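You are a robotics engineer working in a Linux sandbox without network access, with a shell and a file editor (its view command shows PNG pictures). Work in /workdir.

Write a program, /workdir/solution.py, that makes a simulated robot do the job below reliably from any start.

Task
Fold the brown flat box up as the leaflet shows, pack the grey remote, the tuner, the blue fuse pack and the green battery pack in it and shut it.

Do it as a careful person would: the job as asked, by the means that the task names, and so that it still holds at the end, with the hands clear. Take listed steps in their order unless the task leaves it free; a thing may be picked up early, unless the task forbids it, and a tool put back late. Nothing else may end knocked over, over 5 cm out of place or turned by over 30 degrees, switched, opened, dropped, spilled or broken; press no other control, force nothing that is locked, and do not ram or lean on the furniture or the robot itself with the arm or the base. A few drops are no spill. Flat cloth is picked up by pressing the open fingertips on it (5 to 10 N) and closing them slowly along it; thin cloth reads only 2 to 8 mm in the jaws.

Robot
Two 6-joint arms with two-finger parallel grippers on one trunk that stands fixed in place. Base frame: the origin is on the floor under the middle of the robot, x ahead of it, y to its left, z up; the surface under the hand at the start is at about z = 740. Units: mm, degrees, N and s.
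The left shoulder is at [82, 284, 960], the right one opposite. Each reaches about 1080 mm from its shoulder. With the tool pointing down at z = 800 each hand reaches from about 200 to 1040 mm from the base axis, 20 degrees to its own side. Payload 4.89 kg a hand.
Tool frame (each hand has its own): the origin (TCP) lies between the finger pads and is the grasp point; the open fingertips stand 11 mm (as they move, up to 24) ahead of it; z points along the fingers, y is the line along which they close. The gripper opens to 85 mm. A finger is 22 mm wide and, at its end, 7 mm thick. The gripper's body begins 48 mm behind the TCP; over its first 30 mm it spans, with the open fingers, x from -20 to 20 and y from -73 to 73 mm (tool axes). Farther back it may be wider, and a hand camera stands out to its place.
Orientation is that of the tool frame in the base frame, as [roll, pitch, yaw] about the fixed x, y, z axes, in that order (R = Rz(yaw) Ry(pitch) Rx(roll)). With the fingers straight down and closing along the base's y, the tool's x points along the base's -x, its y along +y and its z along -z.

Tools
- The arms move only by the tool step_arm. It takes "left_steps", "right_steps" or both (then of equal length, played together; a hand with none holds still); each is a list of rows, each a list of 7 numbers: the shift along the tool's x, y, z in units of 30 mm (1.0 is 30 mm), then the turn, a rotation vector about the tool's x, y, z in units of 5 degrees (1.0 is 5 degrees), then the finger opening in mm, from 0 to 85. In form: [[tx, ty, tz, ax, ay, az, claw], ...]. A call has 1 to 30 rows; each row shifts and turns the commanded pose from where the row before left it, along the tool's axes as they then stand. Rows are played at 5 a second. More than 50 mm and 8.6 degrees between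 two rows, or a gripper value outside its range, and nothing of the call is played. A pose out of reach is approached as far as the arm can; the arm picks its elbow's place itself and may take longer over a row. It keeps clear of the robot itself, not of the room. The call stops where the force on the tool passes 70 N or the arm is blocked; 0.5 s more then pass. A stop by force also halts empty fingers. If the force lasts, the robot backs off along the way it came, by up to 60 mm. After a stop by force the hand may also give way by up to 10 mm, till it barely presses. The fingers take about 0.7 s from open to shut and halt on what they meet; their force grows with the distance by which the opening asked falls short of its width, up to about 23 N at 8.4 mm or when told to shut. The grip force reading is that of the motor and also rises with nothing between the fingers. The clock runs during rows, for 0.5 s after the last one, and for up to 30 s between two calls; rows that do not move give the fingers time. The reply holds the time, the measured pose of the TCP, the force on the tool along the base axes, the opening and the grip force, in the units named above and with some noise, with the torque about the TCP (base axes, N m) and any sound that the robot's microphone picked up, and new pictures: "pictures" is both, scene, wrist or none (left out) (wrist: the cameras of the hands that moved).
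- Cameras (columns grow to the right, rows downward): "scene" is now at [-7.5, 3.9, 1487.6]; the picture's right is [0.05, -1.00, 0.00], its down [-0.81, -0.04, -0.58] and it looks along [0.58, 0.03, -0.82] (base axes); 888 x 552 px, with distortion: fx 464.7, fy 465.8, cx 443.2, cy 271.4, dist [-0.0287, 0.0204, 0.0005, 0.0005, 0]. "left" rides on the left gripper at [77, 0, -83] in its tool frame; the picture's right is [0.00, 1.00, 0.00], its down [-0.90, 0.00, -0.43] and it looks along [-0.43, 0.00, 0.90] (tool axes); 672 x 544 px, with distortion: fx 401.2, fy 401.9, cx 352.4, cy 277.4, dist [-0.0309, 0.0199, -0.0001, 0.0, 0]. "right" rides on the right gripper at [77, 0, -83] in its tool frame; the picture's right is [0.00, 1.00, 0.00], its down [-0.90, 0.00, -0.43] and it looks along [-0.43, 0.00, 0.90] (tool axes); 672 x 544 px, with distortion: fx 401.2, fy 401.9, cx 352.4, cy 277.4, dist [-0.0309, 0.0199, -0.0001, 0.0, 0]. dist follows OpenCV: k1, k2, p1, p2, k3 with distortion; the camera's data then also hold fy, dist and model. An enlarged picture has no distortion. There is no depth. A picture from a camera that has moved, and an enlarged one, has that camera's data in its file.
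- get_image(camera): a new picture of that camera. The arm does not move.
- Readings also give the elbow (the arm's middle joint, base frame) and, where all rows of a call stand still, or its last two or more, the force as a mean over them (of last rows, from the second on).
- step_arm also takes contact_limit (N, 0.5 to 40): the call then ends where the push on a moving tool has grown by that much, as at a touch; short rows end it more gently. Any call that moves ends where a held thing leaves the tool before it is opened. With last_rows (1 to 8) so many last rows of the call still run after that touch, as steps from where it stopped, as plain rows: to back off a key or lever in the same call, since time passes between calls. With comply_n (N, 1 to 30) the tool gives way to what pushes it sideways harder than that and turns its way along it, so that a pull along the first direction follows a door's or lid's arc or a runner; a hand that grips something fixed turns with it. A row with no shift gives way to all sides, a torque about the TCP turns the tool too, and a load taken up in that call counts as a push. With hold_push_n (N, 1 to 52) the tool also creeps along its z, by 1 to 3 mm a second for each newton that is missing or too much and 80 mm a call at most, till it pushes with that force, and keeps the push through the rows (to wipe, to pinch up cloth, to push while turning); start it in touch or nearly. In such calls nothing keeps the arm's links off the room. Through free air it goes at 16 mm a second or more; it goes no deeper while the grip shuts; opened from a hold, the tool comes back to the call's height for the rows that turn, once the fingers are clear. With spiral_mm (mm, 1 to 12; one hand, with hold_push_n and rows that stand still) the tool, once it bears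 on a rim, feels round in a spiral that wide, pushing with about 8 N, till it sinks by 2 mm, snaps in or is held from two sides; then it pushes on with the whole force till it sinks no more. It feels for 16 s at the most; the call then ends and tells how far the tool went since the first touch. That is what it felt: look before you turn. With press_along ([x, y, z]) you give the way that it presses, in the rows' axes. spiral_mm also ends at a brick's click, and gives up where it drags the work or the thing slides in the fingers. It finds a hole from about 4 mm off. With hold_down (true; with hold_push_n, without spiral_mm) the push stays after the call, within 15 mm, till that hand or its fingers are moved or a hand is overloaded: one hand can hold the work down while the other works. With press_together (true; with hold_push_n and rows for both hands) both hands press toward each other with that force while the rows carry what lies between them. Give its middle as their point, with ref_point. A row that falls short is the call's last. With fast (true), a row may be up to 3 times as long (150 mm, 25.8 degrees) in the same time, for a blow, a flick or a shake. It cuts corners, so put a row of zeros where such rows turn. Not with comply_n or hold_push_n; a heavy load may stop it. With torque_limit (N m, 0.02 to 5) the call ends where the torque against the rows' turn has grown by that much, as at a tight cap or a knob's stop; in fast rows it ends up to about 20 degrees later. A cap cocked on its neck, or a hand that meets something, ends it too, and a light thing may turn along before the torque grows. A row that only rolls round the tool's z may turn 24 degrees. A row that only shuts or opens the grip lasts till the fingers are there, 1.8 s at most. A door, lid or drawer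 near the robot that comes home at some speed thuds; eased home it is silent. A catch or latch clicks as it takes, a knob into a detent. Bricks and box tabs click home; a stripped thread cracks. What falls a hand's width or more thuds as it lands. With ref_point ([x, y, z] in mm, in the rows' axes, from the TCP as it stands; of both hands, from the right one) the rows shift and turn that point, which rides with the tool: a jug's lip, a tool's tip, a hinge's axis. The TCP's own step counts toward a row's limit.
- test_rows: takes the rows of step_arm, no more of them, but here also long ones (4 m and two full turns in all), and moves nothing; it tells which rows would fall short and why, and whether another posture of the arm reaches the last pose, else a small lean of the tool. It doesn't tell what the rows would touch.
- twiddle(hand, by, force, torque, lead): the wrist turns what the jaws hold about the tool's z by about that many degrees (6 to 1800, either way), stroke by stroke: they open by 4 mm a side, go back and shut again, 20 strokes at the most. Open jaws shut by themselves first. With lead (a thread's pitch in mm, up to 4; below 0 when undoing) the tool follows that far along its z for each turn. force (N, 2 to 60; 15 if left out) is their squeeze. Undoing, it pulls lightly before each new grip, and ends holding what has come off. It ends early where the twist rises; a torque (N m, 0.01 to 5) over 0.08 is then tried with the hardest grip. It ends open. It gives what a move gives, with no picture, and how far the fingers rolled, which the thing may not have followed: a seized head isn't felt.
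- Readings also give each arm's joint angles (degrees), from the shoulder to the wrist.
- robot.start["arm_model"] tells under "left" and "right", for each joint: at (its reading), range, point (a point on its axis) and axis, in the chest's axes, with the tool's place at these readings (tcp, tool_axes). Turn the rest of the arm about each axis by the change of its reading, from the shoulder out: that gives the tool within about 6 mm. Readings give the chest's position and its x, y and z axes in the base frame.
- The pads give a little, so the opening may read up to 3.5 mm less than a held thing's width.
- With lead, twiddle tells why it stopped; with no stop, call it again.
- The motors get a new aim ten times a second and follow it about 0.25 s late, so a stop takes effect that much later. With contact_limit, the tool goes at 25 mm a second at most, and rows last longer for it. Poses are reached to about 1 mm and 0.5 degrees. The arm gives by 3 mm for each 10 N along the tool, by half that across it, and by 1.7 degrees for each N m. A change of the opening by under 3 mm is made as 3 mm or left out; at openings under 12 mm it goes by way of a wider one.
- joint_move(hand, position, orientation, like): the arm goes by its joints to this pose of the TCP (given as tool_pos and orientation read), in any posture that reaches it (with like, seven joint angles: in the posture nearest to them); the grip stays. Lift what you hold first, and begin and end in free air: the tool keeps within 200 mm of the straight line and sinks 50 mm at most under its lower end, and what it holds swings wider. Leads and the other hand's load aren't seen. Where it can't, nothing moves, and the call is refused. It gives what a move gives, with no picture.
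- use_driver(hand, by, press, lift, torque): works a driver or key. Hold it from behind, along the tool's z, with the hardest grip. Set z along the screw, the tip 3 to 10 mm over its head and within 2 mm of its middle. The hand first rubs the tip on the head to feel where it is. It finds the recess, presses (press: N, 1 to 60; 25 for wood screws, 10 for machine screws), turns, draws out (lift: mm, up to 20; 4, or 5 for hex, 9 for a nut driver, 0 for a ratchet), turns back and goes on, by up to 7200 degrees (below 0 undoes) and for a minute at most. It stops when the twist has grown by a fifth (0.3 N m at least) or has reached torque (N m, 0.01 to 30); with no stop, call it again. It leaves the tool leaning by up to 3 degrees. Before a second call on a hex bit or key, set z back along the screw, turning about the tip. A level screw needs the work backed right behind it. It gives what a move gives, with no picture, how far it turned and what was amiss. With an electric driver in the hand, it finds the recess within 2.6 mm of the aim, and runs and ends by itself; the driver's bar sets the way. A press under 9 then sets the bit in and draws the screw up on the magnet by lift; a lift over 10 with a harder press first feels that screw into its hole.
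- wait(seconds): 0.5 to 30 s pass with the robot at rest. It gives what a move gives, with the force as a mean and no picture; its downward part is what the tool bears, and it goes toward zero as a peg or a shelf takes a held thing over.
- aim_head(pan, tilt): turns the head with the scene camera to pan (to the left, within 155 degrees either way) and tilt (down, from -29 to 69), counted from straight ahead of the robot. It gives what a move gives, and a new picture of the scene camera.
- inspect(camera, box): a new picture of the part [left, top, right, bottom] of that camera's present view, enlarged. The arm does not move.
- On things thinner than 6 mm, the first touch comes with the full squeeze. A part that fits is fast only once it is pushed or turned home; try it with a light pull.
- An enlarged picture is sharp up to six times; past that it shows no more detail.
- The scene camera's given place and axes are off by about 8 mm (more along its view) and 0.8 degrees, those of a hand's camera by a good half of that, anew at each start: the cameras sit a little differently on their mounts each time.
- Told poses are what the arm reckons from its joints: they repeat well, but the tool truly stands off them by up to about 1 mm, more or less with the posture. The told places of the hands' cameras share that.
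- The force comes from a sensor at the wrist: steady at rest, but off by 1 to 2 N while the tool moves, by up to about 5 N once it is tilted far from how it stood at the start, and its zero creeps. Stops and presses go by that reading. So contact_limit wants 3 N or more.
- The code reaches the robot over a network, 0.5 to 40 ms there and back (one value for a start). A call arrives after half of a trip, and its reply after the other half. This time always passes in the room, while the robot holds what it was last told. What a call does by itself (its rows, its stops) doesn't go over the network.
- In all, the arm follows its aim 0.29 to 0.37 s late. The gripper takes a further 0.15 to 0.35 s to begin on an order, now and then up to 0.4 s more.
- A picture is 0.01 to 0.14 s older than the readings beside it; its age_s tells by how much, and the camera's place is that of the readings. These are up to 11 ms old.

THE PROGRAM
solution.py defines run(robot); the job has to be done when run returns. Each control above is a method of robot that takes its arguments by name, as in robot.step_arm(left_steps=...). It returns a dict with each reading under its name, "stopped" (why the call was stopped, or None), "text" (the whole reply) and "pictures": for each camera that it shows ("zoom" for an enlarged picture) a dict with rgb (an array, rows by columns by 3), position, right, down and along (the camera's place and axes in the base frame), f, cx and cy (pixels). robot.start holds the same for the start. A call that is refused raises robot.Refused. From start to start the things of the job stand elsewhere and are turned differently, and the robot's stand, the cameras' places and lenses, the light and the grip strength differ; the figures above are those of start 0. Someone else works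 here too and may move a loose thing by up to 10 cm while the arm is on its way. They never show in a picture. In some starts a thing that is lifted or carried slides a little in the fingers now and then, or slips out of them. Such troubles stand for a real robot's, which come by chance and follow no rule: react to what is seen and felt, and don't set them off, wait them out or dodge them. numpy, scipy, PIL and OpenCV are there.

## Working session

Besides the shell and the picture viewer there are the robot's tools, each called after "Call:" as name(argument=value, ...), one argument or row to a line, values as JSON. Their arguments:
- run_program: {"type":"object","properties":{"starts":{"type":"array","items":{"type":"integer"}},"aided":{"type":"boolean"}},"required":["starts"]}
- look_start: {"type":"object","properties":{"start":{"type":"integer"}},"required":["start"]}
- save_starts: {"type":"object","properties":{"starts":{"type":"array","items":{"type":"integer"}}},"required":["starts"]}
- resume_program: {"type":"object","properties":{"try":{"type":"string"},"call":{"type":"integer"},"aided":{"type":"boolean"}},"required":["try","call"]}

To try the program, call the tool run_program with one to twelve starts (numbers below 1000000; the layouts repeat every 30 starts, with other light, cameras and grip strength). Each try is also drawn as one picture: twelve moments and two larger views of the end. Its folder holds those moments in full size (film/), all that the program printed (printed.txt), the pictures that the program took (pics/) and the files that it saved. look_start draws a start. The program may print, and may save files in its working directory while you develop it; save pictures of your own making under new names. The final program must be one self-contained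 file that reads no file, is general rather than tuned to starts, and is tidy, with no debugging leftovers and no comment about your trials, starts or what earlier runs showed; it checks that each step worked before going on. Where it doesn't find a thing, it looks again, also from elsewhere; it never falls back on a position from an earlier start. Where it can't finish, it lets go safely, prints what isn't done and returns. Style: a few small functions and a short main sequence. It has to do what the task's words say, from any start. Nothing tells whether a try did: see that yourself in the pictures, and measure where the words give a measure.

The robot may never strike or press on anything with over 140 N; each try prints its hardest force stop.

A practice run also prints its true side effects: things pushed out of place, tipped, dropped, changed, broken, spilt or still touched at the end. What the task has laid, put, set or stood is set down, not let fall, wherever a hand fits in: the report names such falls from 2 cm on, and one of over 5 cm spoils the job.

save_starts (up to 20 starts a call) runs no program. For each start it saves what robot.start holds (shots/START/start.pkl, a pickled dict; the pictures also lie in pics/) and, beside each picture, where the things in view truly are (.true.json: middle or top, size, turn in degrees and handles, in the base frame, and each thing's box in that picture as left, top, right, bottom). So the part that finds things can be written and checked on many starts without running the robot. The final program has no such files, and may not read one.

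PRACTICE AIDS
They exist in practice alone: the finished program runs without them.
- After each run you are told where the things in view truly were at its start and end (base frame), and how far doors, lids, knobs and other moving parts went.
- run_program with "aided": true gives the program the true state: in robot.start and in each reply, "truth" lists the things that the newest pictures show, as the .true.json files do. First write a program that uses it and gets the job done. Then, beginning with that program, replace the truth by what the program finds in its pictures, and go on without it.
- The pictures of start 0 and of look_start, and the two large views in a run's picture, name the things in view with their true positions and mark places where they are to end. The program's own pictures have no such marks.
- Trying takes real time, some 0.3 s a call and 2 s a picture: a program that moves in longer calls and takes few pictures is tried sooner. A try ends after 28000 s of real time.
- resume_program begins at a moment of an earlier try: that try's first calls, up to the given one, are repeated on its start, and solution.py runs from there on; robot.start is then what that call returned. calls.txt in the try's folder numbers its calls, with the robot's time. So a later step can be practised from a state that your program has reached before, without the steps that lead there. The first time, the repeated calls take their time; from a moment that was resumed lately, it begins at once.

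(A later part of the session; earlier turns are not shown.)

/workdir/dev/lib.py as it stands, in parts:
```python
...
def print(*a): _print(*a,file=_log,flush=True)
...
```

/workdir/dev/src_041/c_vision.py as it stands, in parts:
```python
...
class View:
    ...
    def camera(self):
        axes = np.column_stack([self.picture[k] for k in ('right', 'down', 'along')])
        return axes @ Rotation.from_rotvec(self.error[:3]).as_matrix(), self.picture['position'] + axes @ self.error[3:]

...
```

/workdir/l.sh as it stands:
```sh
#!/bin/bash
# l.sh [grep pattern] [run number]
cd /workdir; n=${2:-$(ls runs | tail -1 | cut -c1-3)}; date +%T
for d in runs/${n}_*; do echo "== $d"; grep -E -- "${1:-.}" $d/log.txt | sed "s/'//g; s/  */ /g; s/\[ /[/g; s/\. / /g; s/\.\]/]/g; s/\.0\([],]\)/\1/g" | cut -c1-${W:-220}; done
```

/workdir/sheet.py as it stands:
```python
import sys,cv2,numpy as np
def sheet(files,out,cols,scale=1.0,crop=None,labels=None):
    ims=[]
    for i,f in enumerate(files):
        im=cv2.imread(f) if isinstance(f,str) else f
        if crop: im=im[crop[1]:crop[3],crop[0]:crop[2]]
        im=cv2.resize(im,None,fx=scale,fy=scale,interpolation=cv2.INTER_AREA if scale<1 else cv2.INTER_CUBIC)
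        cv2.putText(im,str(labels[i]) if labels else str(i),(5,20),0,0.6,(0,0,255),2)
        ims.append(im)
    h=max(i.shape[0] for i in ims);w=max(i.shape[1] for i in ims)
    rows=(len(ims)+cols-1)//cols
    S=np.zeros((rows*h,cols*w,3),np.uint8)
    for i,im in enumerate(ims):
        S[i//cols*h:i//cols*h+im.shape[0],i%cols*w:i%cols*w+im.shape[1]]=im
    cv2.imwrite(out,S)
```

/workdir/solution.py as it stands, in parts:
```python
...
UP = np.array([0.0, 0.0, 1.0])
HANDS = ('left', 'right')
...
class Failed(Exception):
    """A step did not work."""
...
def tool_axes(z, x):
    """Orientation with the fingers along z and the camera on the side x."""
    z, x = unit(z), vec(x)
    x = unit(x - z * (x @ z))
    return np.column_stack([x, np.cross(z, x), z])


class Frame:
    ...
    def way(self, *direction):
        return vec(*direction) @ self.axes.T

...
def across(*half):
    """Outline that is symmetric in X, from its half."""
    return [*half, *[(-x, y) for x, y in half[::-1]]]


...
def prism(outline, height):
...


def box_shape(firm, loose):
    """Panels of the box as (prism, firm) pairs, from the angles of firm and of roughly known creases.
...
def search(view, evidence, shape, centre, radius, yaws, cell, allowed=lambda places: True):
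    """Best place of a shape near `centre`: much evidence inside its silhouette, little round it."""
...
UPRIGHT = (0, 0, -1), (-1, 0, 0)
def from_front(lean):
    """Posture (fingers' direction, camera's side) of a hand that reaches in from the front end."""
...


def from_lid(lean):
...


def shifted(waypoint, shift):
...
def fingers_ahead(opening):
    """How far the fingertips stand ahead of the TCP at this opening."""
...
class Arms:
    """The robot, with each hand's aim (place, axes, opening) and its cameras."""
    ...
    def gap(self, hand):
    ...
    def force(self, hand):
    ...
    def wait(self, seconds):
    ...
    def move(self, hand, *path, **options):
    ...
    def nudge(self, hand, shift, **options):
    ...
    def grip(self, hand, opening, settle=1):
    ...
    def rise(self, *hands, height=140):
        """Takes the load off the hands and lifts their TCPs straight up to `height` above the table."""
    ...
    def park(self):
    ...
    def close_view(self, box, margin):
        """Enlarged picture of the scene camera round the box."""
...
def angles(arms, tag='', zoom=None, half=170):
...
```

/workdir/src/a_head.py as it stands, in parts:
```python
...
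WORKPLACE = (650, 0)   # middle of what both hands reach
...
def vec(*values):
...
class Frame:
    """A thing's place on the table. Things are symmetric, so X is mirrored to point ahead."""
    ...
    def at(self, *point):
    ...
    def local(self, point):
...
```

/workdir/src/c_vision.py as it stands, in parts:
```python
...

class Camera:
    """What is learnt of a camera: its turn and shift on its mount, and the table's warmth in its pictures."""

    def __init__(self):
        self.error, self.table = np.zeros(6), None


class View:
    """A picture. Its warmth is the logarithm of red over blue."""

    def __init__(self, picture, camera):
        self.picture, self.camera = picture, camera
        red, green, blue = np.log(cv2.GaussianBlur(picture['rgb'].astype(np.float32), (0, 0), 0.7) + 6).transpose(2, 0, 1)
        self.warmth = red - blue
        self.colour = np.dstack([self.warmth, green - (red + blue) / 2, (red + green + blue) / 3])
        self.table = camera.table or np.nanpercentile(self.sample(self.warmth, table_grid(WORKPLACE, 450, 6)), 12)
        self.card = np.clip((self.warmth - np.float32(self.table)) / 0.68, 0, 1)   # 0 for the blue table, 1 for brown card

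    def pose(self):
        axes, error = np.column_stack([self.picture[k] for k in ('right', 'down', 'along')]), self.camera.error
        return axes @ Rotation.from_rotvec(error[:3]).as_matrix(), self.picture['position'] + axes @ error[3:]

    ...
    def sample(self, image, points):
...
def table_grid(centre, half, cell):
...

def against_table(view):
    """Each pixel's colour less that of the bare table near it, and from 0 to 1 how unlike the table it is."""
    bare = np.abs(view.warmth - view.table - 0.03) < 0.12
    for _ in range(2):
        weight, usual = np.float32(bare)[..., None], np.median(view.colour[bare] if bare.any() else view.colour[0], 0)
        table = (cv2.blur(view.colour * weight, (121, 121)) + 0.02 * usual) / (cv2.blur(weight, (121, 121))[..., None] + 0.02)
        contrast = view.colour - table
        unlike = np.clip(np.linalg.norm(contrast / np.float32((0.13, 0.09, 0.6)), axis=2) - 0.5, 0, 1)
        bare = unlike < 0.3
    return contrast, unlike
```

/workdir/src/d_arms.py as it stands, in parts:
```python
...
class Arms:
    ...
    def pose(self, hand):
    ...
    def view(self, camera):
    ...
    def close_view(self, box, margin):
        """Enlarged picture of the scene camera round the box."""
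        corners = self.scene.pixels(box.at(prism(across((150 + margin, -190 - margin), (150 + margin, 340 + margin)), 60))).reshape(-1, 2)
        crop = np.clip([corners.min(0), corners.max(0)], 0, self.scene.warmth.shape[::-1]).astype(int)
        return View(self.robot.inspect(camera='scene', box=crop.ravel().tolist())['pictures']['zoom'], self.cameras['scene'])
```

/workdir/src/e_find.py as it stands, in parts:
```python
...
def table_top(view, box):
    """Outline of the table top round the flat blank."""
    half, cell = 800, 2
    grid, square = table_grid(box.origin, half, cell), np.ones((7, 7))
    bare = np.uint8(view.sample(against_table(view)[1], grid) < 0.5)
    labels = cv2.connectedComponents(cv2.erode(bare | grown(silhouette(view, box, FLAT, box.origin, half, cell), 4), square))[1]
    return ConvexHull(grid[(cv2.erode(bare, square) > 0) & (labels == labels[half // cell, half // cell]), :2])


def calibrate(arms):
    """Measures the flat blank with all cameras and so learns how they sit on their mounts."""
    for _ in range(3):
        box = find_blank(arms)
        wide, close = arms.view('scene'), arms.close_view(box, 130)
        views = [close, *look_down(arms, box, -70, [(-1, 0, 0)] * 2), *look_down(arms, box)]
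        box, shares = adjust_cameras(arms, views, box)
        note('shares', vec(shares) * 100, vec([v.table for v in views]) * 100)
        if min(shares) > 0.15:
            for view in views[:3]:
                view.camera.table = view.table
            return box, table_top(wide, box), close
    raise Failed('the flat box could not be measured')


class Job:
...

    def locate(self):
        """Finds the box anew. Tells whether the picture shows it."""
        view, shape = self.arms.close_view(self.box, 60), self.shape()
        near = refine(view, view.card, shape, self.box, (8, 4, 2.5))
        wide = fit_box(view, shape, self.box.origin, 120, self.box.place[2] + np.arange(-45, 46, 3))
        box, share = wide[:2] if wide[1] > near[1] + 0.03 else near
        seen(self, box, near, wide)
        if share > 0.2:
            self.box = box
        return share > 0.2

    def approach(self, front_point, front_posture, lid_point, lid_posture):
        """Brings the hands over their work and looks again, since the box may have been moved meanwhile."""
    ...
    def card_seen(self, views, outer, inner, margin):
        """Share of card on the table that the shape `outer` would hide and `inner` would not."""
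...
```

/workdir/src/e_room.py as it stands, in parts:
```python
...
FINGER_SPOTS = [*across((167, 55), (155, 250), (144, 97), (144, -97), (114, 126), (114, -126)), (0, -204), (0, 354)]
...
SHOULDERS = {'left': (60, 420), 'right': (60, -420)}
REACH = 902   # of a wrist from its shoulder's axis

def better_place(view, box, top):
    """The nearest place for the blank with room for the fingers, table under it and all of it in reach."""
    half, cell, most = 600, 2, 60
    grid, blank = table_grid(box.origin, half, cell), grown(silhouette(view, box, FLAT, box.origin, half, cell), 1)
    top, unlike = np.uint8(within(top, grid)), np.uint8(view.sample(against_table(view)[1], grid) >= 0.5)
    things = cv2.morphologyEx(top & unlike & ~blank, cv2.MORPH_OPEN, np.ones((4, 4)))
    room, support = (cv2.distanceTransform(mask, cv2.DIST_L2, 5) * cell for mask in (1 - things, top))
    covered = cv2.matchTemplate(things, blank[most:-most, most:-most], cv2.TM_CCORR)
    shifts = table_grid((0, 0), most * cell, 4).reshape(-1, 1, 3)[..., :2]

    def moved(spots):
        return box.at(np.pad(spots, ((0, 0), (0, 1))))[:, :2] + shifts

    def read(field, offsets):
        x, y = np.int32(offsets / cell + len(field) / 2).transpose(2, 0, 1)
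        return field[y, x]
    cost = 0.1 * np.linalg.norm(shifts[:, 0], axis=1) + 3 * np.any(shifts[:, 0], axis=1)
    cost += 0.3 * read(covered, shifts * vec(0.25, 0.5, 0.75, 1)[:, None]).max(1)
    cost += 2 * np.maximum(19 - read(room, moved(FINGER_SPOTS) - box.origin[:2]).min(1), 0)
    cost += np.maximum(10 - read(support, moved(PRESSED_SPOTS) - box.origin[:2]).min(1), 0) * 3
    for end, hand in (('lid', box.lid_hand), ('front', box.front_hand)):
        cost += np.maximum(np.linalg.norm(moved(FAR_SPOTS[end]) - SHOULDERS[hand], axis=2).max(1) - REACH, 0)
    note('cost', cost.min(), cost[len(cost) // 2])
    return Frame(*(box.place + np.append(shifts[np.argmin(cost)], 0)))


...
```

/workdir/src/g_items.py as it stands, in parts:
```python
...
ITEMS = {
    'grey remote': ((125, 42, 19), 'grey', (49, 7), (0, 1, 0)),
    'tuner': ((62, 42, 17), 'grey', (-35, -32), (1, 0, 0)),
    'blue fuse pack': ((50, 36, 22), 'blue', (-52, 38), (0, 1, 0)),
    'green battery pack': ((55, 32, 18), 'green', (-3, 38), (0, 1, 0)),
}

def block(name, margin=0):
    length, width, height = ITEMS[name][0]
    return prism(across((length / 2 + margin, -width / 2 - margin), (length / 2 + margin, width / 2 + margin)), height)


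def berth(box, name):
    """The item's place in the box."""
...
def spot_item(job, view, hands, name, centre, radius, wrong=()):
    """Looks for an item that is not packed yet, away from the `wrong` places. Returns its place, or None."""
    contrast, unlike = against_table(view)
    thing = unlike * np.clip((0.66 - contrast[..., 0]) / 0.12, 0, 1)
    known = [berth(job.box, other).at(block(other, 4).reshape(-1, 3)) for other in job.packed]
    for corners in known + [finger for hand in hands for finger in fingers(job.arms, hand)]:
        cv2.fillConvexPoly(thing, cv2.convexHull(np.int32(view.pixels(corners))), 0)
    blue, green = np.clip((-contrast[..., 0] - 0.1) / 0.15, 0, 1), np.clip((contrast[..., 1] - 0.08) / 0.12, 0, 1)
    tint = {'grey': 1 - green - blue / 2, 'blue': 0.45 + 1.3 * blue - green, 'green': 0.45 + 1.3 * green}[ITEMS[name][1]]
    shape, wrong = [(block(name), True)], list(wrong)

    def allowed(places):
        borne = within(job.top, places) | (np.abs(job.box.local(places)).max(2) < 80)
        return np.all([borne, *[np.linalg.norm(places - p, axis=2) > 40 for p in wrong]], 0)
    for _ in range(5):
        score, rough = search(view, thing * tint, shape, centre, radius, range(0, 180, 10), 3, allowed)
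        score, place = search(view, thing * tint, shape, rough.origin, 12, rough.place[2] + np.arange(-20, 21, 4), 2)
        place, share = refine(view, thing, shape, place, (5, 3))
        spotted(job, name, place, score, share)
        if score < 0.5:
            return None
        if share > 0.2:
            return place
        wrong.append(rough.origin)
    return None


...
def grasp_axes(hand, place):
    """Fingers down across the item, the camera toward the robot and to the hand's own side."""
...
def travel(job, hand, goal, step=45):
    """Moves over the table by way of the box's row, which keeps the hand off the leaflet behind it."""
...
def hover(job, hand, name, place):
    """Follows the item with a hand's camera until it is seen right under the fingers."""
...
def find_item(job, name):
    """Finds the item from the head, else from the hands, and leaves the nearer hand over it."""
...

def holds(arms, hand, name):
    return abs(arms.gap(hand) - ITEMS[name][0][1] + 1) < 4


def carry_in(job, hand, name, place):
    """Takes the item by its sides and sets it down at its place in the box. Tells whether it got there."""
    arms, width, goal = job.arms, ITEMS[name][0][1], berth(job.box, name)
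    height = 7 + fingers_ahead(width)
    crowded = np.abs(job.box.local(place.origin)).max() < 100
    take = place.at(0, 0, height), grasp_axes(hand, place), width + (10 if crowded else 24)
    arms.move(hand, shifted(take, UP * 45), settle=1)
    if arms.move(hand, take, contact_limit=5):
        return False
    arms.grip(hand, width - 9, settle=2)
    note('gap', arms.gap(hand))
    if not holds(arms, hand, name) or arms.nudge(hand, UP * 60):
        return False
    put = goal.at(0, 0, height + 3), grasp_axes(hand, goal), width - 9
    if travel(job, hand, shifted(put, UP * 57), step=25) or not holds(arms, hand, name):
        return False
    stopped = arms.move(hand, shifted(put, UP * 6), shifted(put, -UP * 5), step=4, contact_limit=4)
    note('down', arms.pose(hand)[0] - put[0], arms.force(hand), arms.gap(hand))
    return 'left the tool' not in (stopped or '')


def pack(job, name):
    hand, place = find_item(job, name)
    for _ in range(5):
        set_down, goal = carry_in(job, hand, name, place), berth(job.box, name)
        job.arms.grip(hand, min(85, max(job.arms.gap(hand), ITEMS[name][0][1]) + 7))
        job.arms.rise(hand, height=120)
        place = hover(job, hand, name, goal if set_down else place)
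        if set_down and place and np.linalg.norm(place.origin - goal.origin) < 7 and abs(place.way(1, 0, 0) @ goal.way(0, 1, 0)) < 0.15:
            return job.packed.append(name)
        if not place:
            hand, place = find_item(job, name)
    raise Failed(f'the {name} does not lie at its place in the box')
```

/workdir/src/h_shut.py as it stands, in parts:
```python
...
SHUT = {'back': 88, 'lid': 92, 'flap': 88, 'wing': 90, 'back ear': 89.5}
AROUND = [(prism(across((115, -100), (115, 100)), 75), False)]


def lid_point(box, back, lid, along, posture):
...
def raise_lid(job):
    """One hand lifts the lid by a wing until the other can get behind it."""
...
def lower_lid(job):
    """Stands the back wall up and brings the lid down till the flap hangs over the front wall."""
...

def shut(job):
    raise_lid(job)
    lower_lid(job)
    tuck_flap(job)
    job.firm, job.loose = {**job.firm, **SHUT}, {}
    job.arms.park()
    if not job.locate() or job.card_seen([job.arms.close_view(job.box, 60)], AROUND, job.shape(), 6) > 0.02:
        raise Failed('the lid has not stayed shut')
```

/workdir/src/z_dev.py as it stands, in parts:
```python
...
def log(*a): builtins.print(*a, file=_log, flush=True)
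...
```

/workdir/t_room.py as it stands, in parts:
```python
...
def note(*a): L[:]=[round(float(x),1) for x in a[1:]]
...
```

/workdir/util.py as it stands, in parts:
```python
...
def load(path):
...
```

View /workdir/pics/s.png

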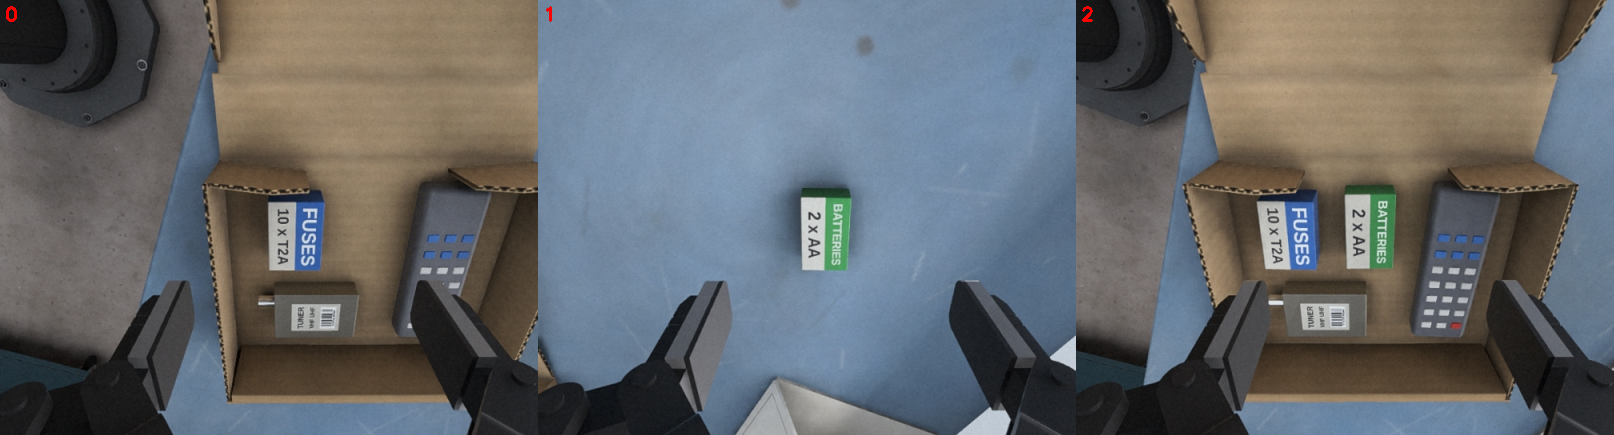

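```bash
cd /workdir && cat > t_in.py <<'E'
import glob,re,pickle,base64,types
exec(''.join(open(f'src/{k}.py').read() for k in ('a_head','b_model','c_vision','d_arms','e_find','e_room','g_items')))
from util import load
np.set_printoptions(precision=2,suppress=True,linewidth=200)
def last_view(d):
    st=pickle.loads(base64.b64decode([l for l in open(d+'/states.txt') if l.startswith('15 ')][0].split()[2]))
    f=[f for f in sorted(glob.glob(d+'/pics/*left.png'))][-1]
    c=Camera(); c.error,c.table=st['cams']['left']
    return View(load(f),c),Frame(*st['place']),st
if __name__=='__main__':
  for d in sorted(glob.glob('runs/04[26]_*')):
    try: v,box,st=last_view(d)
    except IndexError: continue
    con,un=against_table(v)
    def col(X,Y,z,r=4):
        p=box.at(vec([[(X+a,Y+b,z) for a in range(-r,r+1)] for b in range(-r,r+1)])); return np.nanmedian(v.sample(con,p).reshape(-1,3),0)[:2]
    print(d[5:],'tun',col(-15,-32,20,3),'rem',col(49,50,22),'batL',col(-12,38,21,3),'batR',col(6,38,21,3),'floor',col(15,-10,3),'corner',col(-88,-65,3),'lid',col(0,150,6))
E
python3 t_in.py
```

```text
042_start16 tun [0.4 0. ] rem [ 0.22 -0.04] batL [0.21 0.19] batR [ 0.31 -0.08] floor [0.66 0.02] corner [0.73 0.02] lid [0.68 0.03]
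042_start2 tun [0.39 0.  ] rem [ 0.2  -0.01] batL [0.3  0.17] batR [0.37 0.01] floor [0.69 0.04] corner [0.69 0.02] lid [0.72 0.02]
042_start24 tun [0.41 0.  ] rem [ 0.22 -0.01] batL [0.28 0.17] batR [0.37 0.01] floor [0.71 0.04] corner [0.71 0.02] lid [0.74 0.03]
042_start29 tun [0.37 0.01] rem [ 0.25 -0.02] batL [ 0.3  -0.03] batR [0.2  0.17] floor [0.55 0.05] corner [0.73 0.03] lid [0.7  0.04]
042_start6 tun [0.37 0.01] rem [ 0.18 -0.01] batL [0.32 0.03] batR [0.17 0.36] floor [0.68 0.04] corner [0.71 0.03] lid [0.66 0.04]
046_start1 tun [0.41 0.  ] rem [ 0.25 -0.04] batL [0.3  0.21] batR [ 0.38 -0.  ] floor [0.72 0.04] corner [0.73 0.02] lid [0.73 0.03]
046_start15 tun [0.34 0.  ] rem [ 0.13 -0.01] batL [0.26 0.09] batR [ 0.3  -0.05] floor [0.63 0.01] corner [0.76 0.02] lid [0.72 0.03]
046_start26 tun [0.41 0.  ] rem [ 0.25 -0.03] batL [0.28 0.18] batR [ 0.36 -0.  ] floor [0.69 0.05] corner [0.74 0.01] lid [0.68 0.03]
046_start28 tun [ 0.39 -0.  ] rem [ 0.17 -0.01] batL [ 0.29 -0.07] batR [0.17 0.07] floor [ 0.68 -0.02] corner [0.76 0.02] lid [0.7  0.03]
046_start3 tun [ 0.4 -0. ] rem [ 0.23 -0.04] batL [ 0.29 -0.15] batR [0.2  0.06] floor [ 0.66 -0.02] corner [0.72 0.01] lid [0.69 0.02]
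046_start4 tun [0.39 0.  ] rem [0.04 0.  ] batL [ 0.27 -0.22] batR [0.15 0.05] floor [ 0.63 -0.09] corner [ 0.59 -0.  ] lid [0.68 0.03]
046_start7 tun [0.4  0.01] rem [ 0.23 -0.03] batL [0.27 0.17] batR [0.36 0.  ] floor [0.68 0.05] corner [0.74 0.02] lid [0.7  0.04]
```

```bash
cd /workdir && python3 - <<'E'
def sub(f,a,b,n=1):
    s=open('/workdir/src/'+f).read(); assert a in s,(f,a); s=s.replace(a,b) if n==0 else s.replace(a,b,n); open('/workdir/src/'+f,'w').write(s)
s=open('src/c_vision.py').read(); i=s.index('class Camera'); j=s.index('    def pose(self)')
s=s[:i]+'''class Camera:
    """What is learnt of a camera: its turn and shift on its mount, and the table's colour in its pictures."""

    def __init__(self):
        self.error, self.table = np.zeros(6), None


class View:
    """A picture. Its colours are logarithmic warmth, greenness and brightness, counted from the table's."""

    def __init__(self, picture, camera):
        self.picture, self.camera, self.table = picture, camera, camera.table
        red, green, blue = np.log(cv2.GaussianBlur(picture['rgb'].astype(np.float32), (0, 0), 0.7) + 6).transpose(2, 0, 1)
        colour = np.dstack([red - blue, green - (red + blue) / 2, (red + green + blue) / 3])
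        if self.table is None:
            seen = self.sample(colour, table_grid(WORKPLACE, 450, 6))
            self.table = np.median(seen[np.abs(seen[..., 0] - np.nanpercentile(seen[..., 0], 12)) < 0.08], 0)
        self.colour = colour - self.table
        self.card = np.clip((self.colour[..., 0] + 0.02) / 0.68, 0, 1)   # 0 for the blue table, 1 for brown card

'''+s[j:]
i=s.index('def against_table')
s=s[:i]+'''def unlike_table(view):
    """From 0 to 1, how much each pixel differs from the bare table near it."""
    shade = 0
    for _ in range(3):
        unlike = np.clip(np.linalg.norm((view.colour - shade) / np.float32((0.13, 0.09, 0.6)), axis=2) - 0.5, 0, 1)
        bare = np.float32(unlike < 0.4)[..., None]
        shade = cv2.blur(view.colour * bare, (121, 121)) / (cv2.blur(bare, (121, 121))[..., None] + 0.05)
    return unlike


'''
open('src/c_vision.py','w').write(s)
sub('d_arms.py','self.scene.warmth.shape','self.scene.card.shape')
sub('e_find.py','against_table(view)[1]','unlike_table(view)')
sub('e_room.py','against_table(view)[1]','unlike_table(view)')
sub('e_find.py',", vec([v.table for v in views]) * 100","")
sub('g_items.py','''    contrast, unlike = against_table(view)
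    thing = unlike * np.clip((0.66 - contrast[..., 0]) / 0.12, 0, 1)
''','''    warmth, greenness, _ = view.colour.transpose(2, 0, 1)
    thing = unlike_table(view) * np.clip((0.6 - warmth) / 0.12, 0, 1)
''')
sub('g_items.py','np.clip((-contrast[..., 0] - 0.1) / 0.15, 0, 1), np.clip((contrast[..., 1] - 0.08) / 0.12, 0, 1)','np.clip((-warmth - 0.1) / 0.15, 0, 1), np.clip((greenness - 0.08) / 0.12, 0, 1)')
E
cat > t_in.py <<'E'
import glob,re,pickle,base64,types,sys
exec(''.join(open(f'src/{k}.py').read() for k in ('a_head','b_model','c_vision','d_arms','e_find','e_room','g_items')))
from util import load
from multiprocessing import Pool
np.set_printoptions(precision=1,suppress=True,linewidth=200)
OUT=[]
def spotted(job,name,place,score,share): OUT.append((place,score,share))
def work(d):
    S={int(l.split()[0]):pickle.loads(base64.b64decode(l.split()[2])) for l in open(d+'/states.txt')}
    if 11 not in S: return []
    pics=sorted(glob.glob(d+'/pics/*.png')); cams={k:Camera() for k in ('scene','left','right')}
    for k,c in cams.items():
        c.error=S[11]['cams'][k][0]
        f=[p for p in pics if p.endswith(('zoom' if k=='scene' else k)+'.png')][1 if k!='scene' else 0]
        c.table=View(load(f),c).table
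    calls=[l.split() for l in open(d+'/calls.txt')]
    shots=[int(c[0]) for c in calls if c[-1] in ('get_image','inspect')]; pics=pics[len(pics)-len(shots):]; by=dict(zip(shots,pics))
    R=[]; packed=[]; seenc=set()
    for l in open(d+'/log.txt'):
        m=re.match(r'(\d+) pack (.*) #',l)
        if m: st=S[int(m[1])]; packed=list(ITEMS)[:int(m[1])-11]
        m=re.match(r'\s+spot #(\d+) (.*?) \[(.*?)\] score (\S+) (\S+) \(array\(\[(.*?)\]\), np.float64\((.*?)\)',l)
        if m and m[1] not in seenc:
            seenc.add(m[1]); name=m[2]; old=Frame(*map(float,m[3].split())); e=vec(eval(m[6])); true=old.at(e); yaw=old.place[2]-float(m[7])
            f=by[int(m[1])]; cam=f[:-4].split('_')[-1]; cam='scene' if cam=='zoom' else cam; v=View(load(f),cams[cam]); P=v.picture
            axes=np.column_stack([P[k] for k in ('right','down','along')])@np.array([[0,1,0],[-.902,0,-.431],[-.431,0,.902]])
            arms=types.SimpleNamespace(pose=lambda h:(P['position']-axes@(77,0,-83),axes),gap=lambda h:85)
            job=types.SimpleNamespace(box=Frame(*st['place']),packed=packed,arms=arms,top=ConvexHull(st['top'])); OUT.clear()
            r=spot_item(job,v,[] if cam=='scene' else [cam],name,job.box.at(0,60,0) if cam=='scene' else true,600 if cam=='scene' else 150)
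            p,sc,sh=OUT[-1]; inside=np.abs(job.box.local(true)).max()<100
            R.append((name,cam=='scene',inside,*p.local(true)[:2],(p.place[2]-yaw+90)%180-90,sc,sh,len(OUT),r is not None,f))
    return R
if __name__=='__main__':
    cv2.setNumThreads(1)
    R=sum(Pool(8).map(work,sorted(glob.glob('runs/'+(sys.argv[1] if len(sys.argv)>1 else '04[26]')+'_*'))),[])
    for name in ITEMS:
        for sc in (True,False):
            for ins in (False,True):
                A=[r for r in R if r[:3]==(name,sc,ins)]
                if not A: continue
                M=np.array([r[3:10] for r in A],float)
                print(name[:6],'scene' if sc else 'hand ','in ' if ins else 'out',len(A),'err',np.abs(M[:,:3]).max(0),'mean',M[:,:2].mean(0),'score %.2f share %.2f'%tuple(M[:,3:5].min(0)),'cands',M[:,5].max(),'found',M[:,6].mean(),*[r[-1] for r in A if not r[9] or abs(r[4])>(8 if sc else 4) or abs(r[3])>12])
E
nproc; time python3 t_in.py
```

```text
2
grey r scene out 13 err [8.1 7.7 3.2] mean [ 1.7 -2.7] score 0.65 share 0.23 cands 1.0 found 1.0
grey r hand  out 19 err [ 61.7 124.9  80. ] mean [-2.2  5.4] score 0.00 share 0.00 cands 1.0 found 0.9473684210526315 runs/046_start15/pics/425_right.png
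grey r hand  in  12 err [3.1 2.5 2. ] mean [-0.3 -1. ] score 0.83 share 0.84 cands 1.0 found 1.0
tuner scene out 12 err [11.4  4.8  1.8] mean [-4.7  0.9] score 0.73 share 0.50 cands 1.0 found 1.0
tuner hand  out 18 err [16.4  2.   1.5] mean [-3.7 -0.4] score 0.36 share 0.16 cands 2.0 found 0.9444444444444444 runs/042_start29/pics/393_right.png
tuner hand  in  16 err [13.9  2.7  0.8] mean [-6.7 -0.3] score 0.83 share 0.74 cands 1.0 found 1.0 runs/042_start29/pics/416_right.png runs/046_start28/pics/406_right.png
blue f scene out 12 err [ 6.5  7.6 89.7] mean [-0.5 -0.1] score 0.64 share 0.36 cands 1.0 found 1.0
blue f hand  out 12 err [2.4 2.4 3. ] mean [-0.8  0.4] score 0.87 share 0.64 cands 1.0 found 1.0
blue f hand  in  12 err [5.2 2.1 3.5] mean [ 0.1 -0.7] score 0.76 share 0.50 cands 1.0 found 1.0
green  scene out 12 err [4.  5.6 1.9] mean [-0.5  0.5] score 0.99 share 0.45 cands 1.0 found 1.0
green  scene in  4 err [ 3.4 11.4  1.7] mean [-3.1 10.4] score 0.66 share 0.60 cands 1.0 found 1.0 runs/046_start4/pics/450_zoom.png runs/046_start4/pics/463_zoom.png runs/046_start4/pics/475_zoom.png runs/046_start4/pics/483_zoom.png
green  hand  out 14 err [2.6 1.6 1.7] mean [-0.6 -0.2] score 0.97 share 0.57 cands 1.0 found 1.0
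green  hand  in  23 err [4.4 2.8 1. ] mean [-1.2 -0.5] score 1.02 share 0.65 cands 1.0 found 1.0
real	0m12.343s
user	0m21.362s
sys	0m1.219s
```

```bash
cd /workdir && sed -n '/^11 pack/,/^12 pack/p' runs/046_start15/log.txt | sed 's/np.float64//; s/array//; s/  */ /g' | cut -c1-130; sed -n '/^12 pack/,/^13 pack/p' runs/042_start29/log.txt | sed 's/np.float64//; s/array//; s/  */ /g' | cut -c1-130;  python3 -c "
from sheet import sheet
sheet(['runs/046_start15/pics/425_right.png','runs/042_start29/pics/393_right.png','runs/046_start28/pics/406_right.png'],'pics/s.png',3,0.75)
"
```

```text
11 pack grey remote #365 t=607.8
 seen #368 [570. 119.7 338.1] err [-1. 1.7 -0.9] share 0.7 0.71 score 0.82 bawa=6 Lbaea=97 Lliwi=96 Lsi=90 lifl=48 Rbaea=95 Rliwi=
 spot #369 grey remote [ 864.7 -222.5 -0.5] score 0.73 0.39 (([ 1.3, -0.5, 9. ]), (-1.5), 369, 0)
 spot #371 grey remote [ 861.2 -220.3 0.6] score 0.79 0.56 (([ 4.7, -2.7, 9. ]), (-0.4), 371, 0)
 gap 42.0
 STOP 376 628.1 stopped in row 17 (right hand): the held thing left the tool; the commanded pose
 spot #380 grey remote [884.4 -66.5 50.3] score 0.38 0.1 (([-201.8, 172.2, 9. ]), (30.3), 380, 0)
 seen #383 [569.9 119.7 338.1] err [-1.1 1.7 -0.9] share 0.72 0.71 score 0.82 bawa=6 Lbaea=97 Lliwi=96 Lsi=90 lifl=48 Rbaea=95 Rli
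 spot #384 grey remote [ 617.2 -108.3 20.5] score 0.69 0.38 (([ 4.1, -5.4, 9. ]), (0.5), 384, 0)
 spot #386 grey remote [ 622.6 -110.1 21.1] score 0.82 0.68 (([-0.3, -1.9, 9. ]), (1.1), 386, 0)
 gap 42.0
 STOP 392 656.0 stopped in row 16 (right hand): the force on the tool changed by as much as was 
 down [-0.2 -0.6 0.4] [-0.2 -0.5 2. ] 42.0
 spot #396 grey remote [616.4 107.8 67.4] score 0.77 0.95 (([ 0.8, -1.4, 12. ]), (-0.6), 396, 0)
12 pack tuner #396 t=660.8
12 pack tuner #338 t=574.9
 seen #341 [565.4 196.4 174.8] err [ 0.4 -0.6 -0.2] share 0.78 0.79 score 0.86 bawa=6 frwa=89 inwa=89 Lbaea=96 Lfrea=90 Lsi=89 lif
 spot #342 tuner [ 636.7 -277.1 53. ] score 0.75 0.52 (([-9.3, 2.6, 8. ]), (-1.0), 342, 0)
 spot #344 tuner [ 632.6 -277.2 53.5] score 0.86 0.8 (([-6.8, -0.6, 8. ]), (-0.5), 344, 0)
 gap 33.2
 spot #351 tuner [ 696.8 -306.5 87.7] score 0.53 0.22 (([-2.1, -8.3, 8. ]), (35.7), 351, 0)
 spot #353 tuner [ 708.5 -303. 51.4] score 0.86 0.86 (([-6.8, -1. , 8. ]), (-0.6), 353, 0)
 spot #355 tuner [ 709.3 -302.7 52. ] score 0.86 0.78 (([-7.6, -0.4, 8. ]), (-0.0), 355, 0)
 gap 42.0
 STOP 359 606.4 stopped in row 2 (right hand): the held thing left the tool; the commanded pose 
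 spot #363 tuner [ 708.9 -302.5 52.5] score 0.86 0.76 (([-7.5, -0.9, 8. ]), (0.5), 363, 0)
 gap 42.0
 STOP 369 629.2 stopped in row 16 (right hand): the force on the tool changed by as much as was 
 down [-0.2 -0.2 0. ] [0.6 0.1 0.9] 42.0
 spot #373 tuner [539.7 232.3 -4.2] score 0.87 0.74 (([-13.7, -1.3, 11. ]), (0.8), 373, 0)
13 pack blue fuse pack #373 t=634.1
```

View /workdir/pics/s.png

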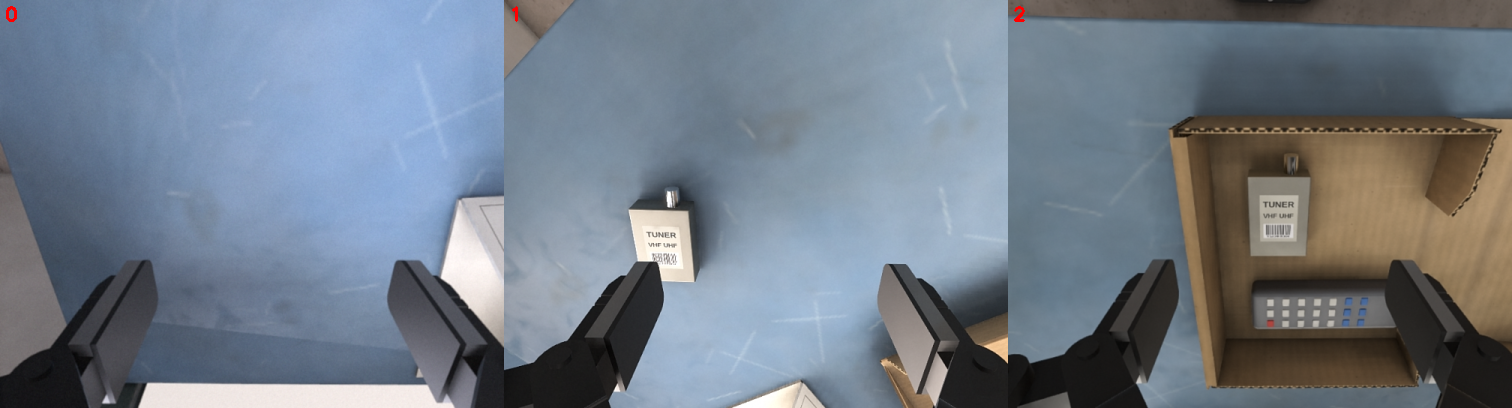

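```bash
cd /workdir && cat src/[a-h]_*.py src/z_dev.py > solution.py && cat >> solution.py <<'E'
import re
def run(robot):
    a = Arms(robot); a.park()
    for hand, side in zip(HANDS, (1, -1)):
      for name, post in (('up', UPRIGHT), ('out24', ((0, -side * .41, -.91), (0, side, 0))), ('out45', ((0, -side * .7, -.7), (0, side, 0)))):
        if hand == 'right' and name != 'up': continue
        out = []
        for y in (-100, 0, 100, 200, 300, 400, 500, 600):
            ax = tool_axes(*post); place, axes, _ = a.aims[hand]
            p = vec(520, side * y, 763)
            rows = [[*map(float, (p - place) @ axes / 30), *map(float, np.degrees(Rotation.from_matrix(axes.T @ ax).as_rotvec()) / 5), 0]]
            rows += [[*map(float, vec(-10, 0, 0) @ ax / 30), 0, 0, 0, 0]] * 29
            t = robot.test_rows(**{hand + '_steps': rows})['text']
            m = re.search(r'row (\d+)', t)
            out.append((y, 520 - 10 * (int(m[1]) - 1) if m else None))
            if y == 300 and name == 'up': log(t[:300])
        log(hand, name, out)
E
```

```text
(no output)
```

Call:
run_program(
  starts=[27],
  aided=true,
)

```text
start 27: the program ran to its end; ended at 4 s after 34 calls; force stops 0; side effects: none; picture: runs/047_start27/film.png
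truly, at the start (base frame, mm): brown flat box middle [499.0, 106.0, 741.0], turned 8.0 degrees; grey remote middle [488.0, -301.0, 749.0], turned 40.0 degrees; brown flat box inside top [498.0, 108.0, 743.0], turned 8.0 degrees; tuner middle [780.0, -316.0, 748.0], turned -57.0 degrees; blue fuse pack middle [474.0, 518.0, 751.0], turned -56.0 degrees; green battery pack middle [691.0, 375.0, 749.0], turned 108.0 degrees; brown flat box inner wall middle [522.0, -57.0, 741.0], turned to -0.0 degrees (shut 90.0, open 0.0); brown flat box wall top middle [518.0, -30.0, 741.0], turned to -0.0 degrees (shut 90.0, open 0.0); brown flat box front wall middle [514.0, -3.0, 741.0], turned to -0.0 degrees (shut 90.0, open 0.0); brown flat box right front ear middle [639.0, 13.0, 741.0], turned to -0.0 degrees (shut 90.0, open 0.0); brown flat box left front ear middle [390.0, -23.0, 741.0], turned to -0.0 degrees (shut 90.0, open 0.0); leaflet middle [819.0, -18.0, 873.0], turned -91.0 degrees; brown flat box right lid wing middle [582.0, 340.0, 741.0], turned to 0.0 degrees (shut 90.0, open 0.0); brown flat box right side middle [623.0, 124.0, 741.0], turned to 0.0 degrees (shut 90.0, open 0.0); brown flat box right back ear middle [607.0, 233.0, 741.0], turned to 0.0 degrees (shut 90.0, open 0.0); brown flat box left side middle [374.0, 89.0, 741.0], turned to 0.0 degrees (shut 90.0, open 0.0)
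truly, at the end (base frame, mm): brown flat box middle [499.0, 106.0, 741.0], turned 8.0 degrees; grey remote middle [488.0, -301.0, 749.0], turned 40.0 degrees; brown flat box inside top [498.0, 108.0, 743.0], turned 8.0 degrees; tuner middle [780.0, -316.0, 748.0], turned -57.0 degrees; blue fuse pack middle [474.0, 518.0, 751.0], turned -56.0 degrees; green battery pack middle [691.0, 375.0, 749.0], turned 108.0 degrees; brown flat box right lid wing middle [582.0, 340.0, 741.0], turned to 0.0 degrees (shut 90.0, open 0.0); brown flat box right back ear middle [607.0, 233.0, 741.0], turned to 0.0 degrees (shut 90.0, open 0.0); brown flat box lid middle [468.0, 320.0, 741.0], turned to 0.0 degrees (shut 90.0, open 0.0); brown flat box lid flap middle [453.0, 421.0, 741.0], turned to 0.0 degrees (shut 90.0, open 0.0); brown flat box back wall middle [483.0, 216.0, 741.0], turned to -0.0 degrees (shut 90.0, open 0.0); brown flat box right side middle [623.0, 124.0, 741.0], turned to 0.0 degrees (shut 90.0, open 0.0); brown flat box left lid wing middle [353.0, 307.0, 741.0], turned to 0.0 degrees (shut 90.0, open 0.0); brown flat box left back ear middle [359.0, 198.0, 741.0], turned to 0.0 degrees (shut 90.0, open 0.0); brown flat box inner wall middle [522.0, -57.0, 741.0], turned to -0.0 degrees (shut 90.0, open 0.0)
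truly, parts that move: brown flat box inner wall turns from 90 (shut) to 0 (open) degrees: -0 at the start, -0 to -0 on the way, -0 at the end; brown flat box wall top turns from 90 (shut) to 0 (open) degrees: -0 at the start, -0 to -0 on the way, -0 at the end; brown flat box front wall turns from 90 (shut) to 0 (open) degrees: -0 at the start, -0 to -0 on the way, -0 at the end; brown flat box right front ear turns from 90 (shut) to 0 (open) degrees: -0 at the start, -0 to -0 on the way, -0 at the end; brown flat box left front ear turns from 90 (shut) to 0 (open) degrees: -0 at the start, -0 to -0 on the way, -0 at the end; brown flat box right lid wing turns from 90 (shut) to 0 (open) degrees: 0 at the start, 0 to 0 on the way, 0 at the end; brown flat box right side turns from 90 (shut) to 0 (open) degrees: 0 at the start, 0 to 0 on the way, 0 at the end; brown flat box right back ear turns from 90 (shut) to 0 (open) degrees: 0 at the start, 0 to 0 on the way, 0 at the end
```

```bash
cd /workdir && W=400 ./l.sh
```

```text
23:36:51
== runs/047_start27
left hand would fall short: row 23, 24, 25, 26, 27, 28, 29, 30 (row 23: the arm would meet the robots body; short by 7.0 mm and 0.0 degrees; another posture of the arm reaches the last pose)
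left up [(-100, None), (0, None), (100, None), (200, None), (300, 300), (400, 330), (500, 320), (600, 260)]
left out24 [(-100, None), (0, None), (100, 230), (200, 300), (300, 330), (400, 310), (500, 250), (600, None)]
left out45 [(-100, None), (0, None), (100, 290), (200, 330), (300, 320), (400, 260), (500, None), (600, None)]
right hand would fall short: row 23, 24, 25, 26, 27, 28, 29, 30 (row 23: the arm would meet the robots body; short by 7.0 mm and 0.0 degrees; another posture of the arm reaches the last pose)
right up [(-100, None), (0, None), (100, None), (200, None), (300, 300), (400, 330), (500, 310), (600, 260)]
```

```bash
cd /workdir && python3 - <<'E'
def sub(f,a,b,n=1):
    s=open('/workdir/src/'+f).read(); assert a in s,(f,a); s=s.replace(a,b) if n==0 else s.replace(a,b,n); open('/workdir/src/'+f,'w').write(s)
sub('e_room.py',"REACH = 902   # of a wrist from its shoulder's axis","NEAREST, FARTHEST = 298, 902   # reach of a wrist from its shoulder's axis")
sub('e_room.py',"axis=2).max(1) - REACH, 0)\n","axis=2).max(1) - FARTHEST, 0)\n        cost += np.maximum(NEAREST - np.linalg.norm(moved(FINGER_SPOTS) - SHOULDERS[hand], axis=2).min(1), 0)\n")
sub('g_items.py',"(-35, -32)","(-32, -32)")
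s=open('src/g_items.py').read(); i=s.index('def holds')
open('src/g_items.py','w').write(s[:i]+'''def holds(arms, hand, name):
    return np.abs(arms.gap(hand) + 1 - vec(ITEMS[name][0])).min() < 4


def grasp(hand, name, place, lift, opening=0):
    """Waypoint of fingers at the item's sides, when it is `lift` above its place."""
    return place.at(0, 0, 7 + fingers_ahead(ITEMS[name][0][1]) + lift), grasp_axes(hand, place), opening


def pick_up(job, hand, name, place):
    """Takes the item by its sides. Tells whether it is held."""
    arms, in_box = job.arms, np.abs(job.box.local(place.origin)).max() < 100
    opening = ITEMS[name][0][1] + (10 if in_box else 24)
    arms.move(hand, grasp(hand, name, place, 55, opening), settle=1)
    if arms.move(hand, grasp(hand, name, place, 0, opening), contact_limit=5):
        arms.nudge(hand, UP * 3)
    arms.grip(hand, 0, settle=2)
    note('gap', arms.gap(hand))
    return holds(arms, hand, name) and not arms.move(hand, grasp(hand, name, place, CARRY))


def set_down(job, hand, name, place):
    """Lowers the held item till it touches. Tells whether it got all the way down."""
    arms, low = job.arms, grasp(hand, name, place, 17)
    if arms.move(hand, grasp(hand, name, place, CARRY), step=25, settle=1):
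        return False
    arms.move(hand, grasp(hand, name, place, 9), grasp(hand, name, place, -4), step=4, contact_limit=4)
    note('down', arms.pose(hand)[0] - low[0], arms.force(hand), arms.gap(hand))
    return holds(arms, hand, name) and arms.pose(hand)[0][2] < low[0][2]


def carry_in(job, hand, name, place):
    """Brings the item to its place in the box, or else back to where it was. Tells whether it got in."""
    arms = job.arms
    if not pick_up(job, hand, name, place) or travel(job, hand, grasp(hand, name, berth(job.box, name), CARRY), step=25):
        return False
    job.locate()
    if set_down(job, hand, name, berth(job.box, name)):
        return True
    if holds(arms, hand, name):
        arms.rise(hand, height=CARRY + 35)
        if not travel(job, hand, grasp(hand, name, place, CARRY), step=25):
            set_down(job, hand, name, place)
    return False


def pack(job, name):
    hand, place = find_item(job, name)
    for attempt in range(5):
        got_in, goal = carry_in(job, hand, name, place), berth(job.box, name)
        job.arms.grip(hand, min(85, job.arms.gap(hand) + 9))
        job.arms.rise(hand, height=120)
        place = hover(job, hand, name, goal if got_in else place)
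        if not place:
            hand, place = find_item(job, name)
        elif got_in:
            off, askew = np.abs(goal.local(place.origin)[:2]), abs(place.way(1, 0, 0) @ goal.way(0, 1, 0))
            if np.all(off < vec(10, 5) + 2 * attempt) and askew < 0.15:
                return job.packed.append(name)
    raise Failed(f'the {name} does not lie at its place in the box')


''')
sub('g_items.py','''}


def block''','''}
CARRY = 60   # height of a carried item's underside


def block''')
s=open('src/h_shut.py').read(); i=s.index('def shut')
open('src/h_shut.py','w').write(s[:i]+'''def lid_lies_open(job):
    job.arms.park()
    job.locate()
    return job.card_seen([job.arms.close_view(job.box, 60)], OPEN_LID, [], 0) > 0.8


def shut(job):
    if 'lid' not in job.loose or lid_lies_open(job):
        job.loose.pop('lid', None)
        raise_lid(job)
    else:
        job.approach((0, -130, 130), from_front(29), (0, 260, 130), from_lid(45))
    job.loose.update({'back': 50, 'lid': 40})
    lower_lid(job)
    tuck_flap(job)
    job.arms.park()
    closed = box_shape({**job.firm, **SHUT}, {})
    if not job.locate(closed) or job.card_seen([job.arms.close_view(job.box, 60)], AROUND, closed, 6) > 0.02:
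        raise Failed('the lid has not stayed shut')

''')
sub('h_shut.py',"        job.loose.pop('lid', None)\n","        job.loose = {key: angle for key, angle in job.loose.items() if key not in ('back', 'lid')}\n")
sub('h_shut.py',"75), False)]\n","75), False)]\nOPEN_LID = [(prism(across((50, 240), (50, 290)), 15), False)]\n")
sub('e_find.py','''    def locate(self):
        """Finds the box anew. Tells whether the picture shows it."""
        view, shape = self.arms.close_view(self.box, 60), self.shape()''','''    def locate(self, shape=None):
        """Finds the box anew. Tells whether the picture shows it."""
        view, shape = self.arms.close_view(self.box, 60), shape or self.shape()''')
E
python3 t_room.py | tr '|' '\n' | grep -v '\[0. 0.\]' | cut -d']' -f1,2 | tr '\n' '|'; ./b.sh None 046_start26 15; cat >> solution.py <<'E'
_tuck = tuck_flap; _n = [0]
def tuck_flap(job):
    _n[0] += 1
    if _n[0] == 1:
        a = job.arms; here = a.aims[job.lid]; out = job.box.way(0, 1, 0)
        a.move(job.lid, shifted(here, out * 12 + UP * 15), shifted(here, out * 150 + UP * 70)); a.rise(job.front); a.wait(3); angles(a, 'sprung', job.box.origin, 250)
        raise Failed('test')
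    _tuck(job)
E
sed -i 's/^    for k, c in arms.cameras.items(): c.error, c.table = st\[.cams.\]\[k\]/    for k, c in arms.cameras.items(): c.error = st["cams"][k][0]; c.table = np.float32((st["cams"][k][1] + .02, 0.03, 4.9))/' solution.py
```

```text
 1 [-20.  20.] [5.8, 41.6| 2 [4. 4.] [3.6, 6.6| 6 [-68. -12.] [9.9, 44.5| 7 [-12.  -4.] [4.3, 21.2| 8 [-12.  16.] [5.0, 36.1| 9 [-20.   0.] [5.0, 34.0| 10 [-4. -4.] [3.6, 8.4| 15 [-40. -12.] [7.2, 69.6| 16 [-44. -12.] [7.6, 58.4| 18 [-4.  0.] [3.4, 6.0| 27 [32. -8.] [6.3, 32.2| 28 [-4. 20.] [5.0, 34.0| 29 [-16.   0.] [4.6, 25.2| |resume 046_start26 call 380
```

Call:
resume_program(
  try="046_start26",
  call=380,
  aided=true,
)

```text
start 26: the program ran to its end; ended at 736 s after 58 calls; force stops 0; side effects: none; picture: runs/048_start26/film.png
truly, at the start (base frame, mm): brown flat box middle [640.0, 15.0, 741.0], turned 26.0 degrees; grey remote middle [547.0, -326.0, 749.0], turned 30.0 degrees; brown flat box inside top [640.0, 17.0, 743.0], turned 26.0 degrees; tuner middle [798.0, -314.0, 748.0], turned 109.0 degrees; blue fuse pack middle [745.0, 303.0, 751.0], turned 103.0 degrees; green battery pack middle [830.0, 306.0, 749.0], turned 105.0 degrees; brown flat box left front ear middle [576.0, -140.0, 741.0], turned to -0.0 degrees (shut 90.0, open 0.0); brown flat box right lid wing middle [650.0, 263.0, 741.0], turned to 0.0 degrees (shut 90.0, open 0.0); brown flat box left side middle [527.0, -39.0, 741.0], turned to 0.0 degrees (shut 90.0, open 0.0); brown flat box right back ear middle [706.0, 169.0, 741.0], turned to 0.0 degrees (shut 90.0, open 0.0); brown flat box lid middle [547.0, 210.0, 741.0], turned to -0.0 degrees (shut 90.0, open 0.0); brown flat box lid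 flap middle [503.0, 302.0, 741.0], turned to 0.0 degrees (shut 90.0, open 0.0); brown flat box front wall middle [688.0, -85.0, 741.0], turned to -0.0 degrees (shut 90.0, open 0.0); brown flat box wall top middle [700.0, -109.0, 741.0], turned to -0.0 degrees (shut 90.0, open 0.0); brown flat box inner wall middle [712.0, -134.0, 741.0], turned to -0.0 degrees (shut 90.0, open 0.0); brown flat box back wall middle [593.0, 115.0, 741.0], turned to -0.0 degrees (shut 90.0, open 0.0)
truly, at the end (base frame, mm): brown flat box middle [646.0, 7.0, 741.0], turned 23.0 degrees; grey remote middle [686.0, 39.0, 752.0], turned 21.0 degrees; brown flat box inside top [645.0, 8.0, 743.0], turned 23.0 degrees; tuner middle [621.0, -38.0, 751.0], turned 113.0 degrees; blue fuse pack middle [580.0, 23.0, 754.0], turned 113.0 degrees; green battery pack middle [627.0, 42.0, 752.0], turned 113.0 degrees; brown flat box right back ear middle [681.0, 113.0, 766.0], turned to 89.4 degrees (shut 90.0, open 0.0); brown flat box back wall middle [611.0, 87.0, 766.0], turned to 87.4 degrees (shut 90.0, open 0.0); brown flat box wall top middle [679.0, -70.0, 789.0], turned to 91.9 degrees (shut 90.0, open 0.0); brown flat box front wall middle [680.0, -73.0, 766.0], turned to 89.4 degrees (shut 90.0, open 0.0); brown flat box left back ear middle [544.0, 54.0, 766.0], turned to 89.4 degrees (shut 90.0, open 0.0); brown flat box lid flap middle [676.0, -62.0, 769.0], turned to 86.8 degrees (shut 90.0, open 0.0); brown flat box inner wall middle [678.0, -66.0, 766.0], turned to 87.2 degrees (shut 90.0, open 0.0); brown flat box left side middle [552.0, -34.0, 766.0], turned to 89.5 degrees (shut 90.0, open 0.0); brown flat box left lid wing middle [555.0, -28.0, 771.0], turned to 89.4 degrees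 (shut 90.0, open 0.0); brown flat box lid middle [643.0, 13.0, 789.0], turned to 92.8 degrees (shut 90.0, open 0.0)
truly, parts that move: brown flat box left front ear turns from 90 (shut) to 0 (open) degrees: -0 at the start, -54.9 to 150.7 on the way, 89.6 at the end; brown flat box right lid wing turns from 90 (shut) to 0 (open) degrees: 0 at the start, 0 to 164.8 on the way, 93.1 at the end; brown flat box left side turns from 90 (shut) to 0 (open) degrees: 0 at the start, 0 to 153.5 on the way, 89.5 at the end; brown flat box right back ear turns from 90 (shut) to 0 (open) degrees: 0 at the start, -40.5 to 167.6 on the way, 89.4 at the end; brown flat box lid turns from 90 (shut) to 0 (open) degrees: -0 at the start, -1.9 to 92.8 on the way, 92.8 at the end; brown flat box lid flap turns from 90 (shut) to 0 (open) degrees: 0 at the start, 0 to 106.2 on the way, 86.8 at the end; brown flat box front wall turns from 90 (shut) to 0 (open) degrees: -0 at the start, -0 to 91.9 on the way, 89.4 at the end; brown flat box wall top turns from 90 (shut) to 0 (open) degrees: -0 at the start, -0 to 93.5 on the way, 91.9 at the end
```

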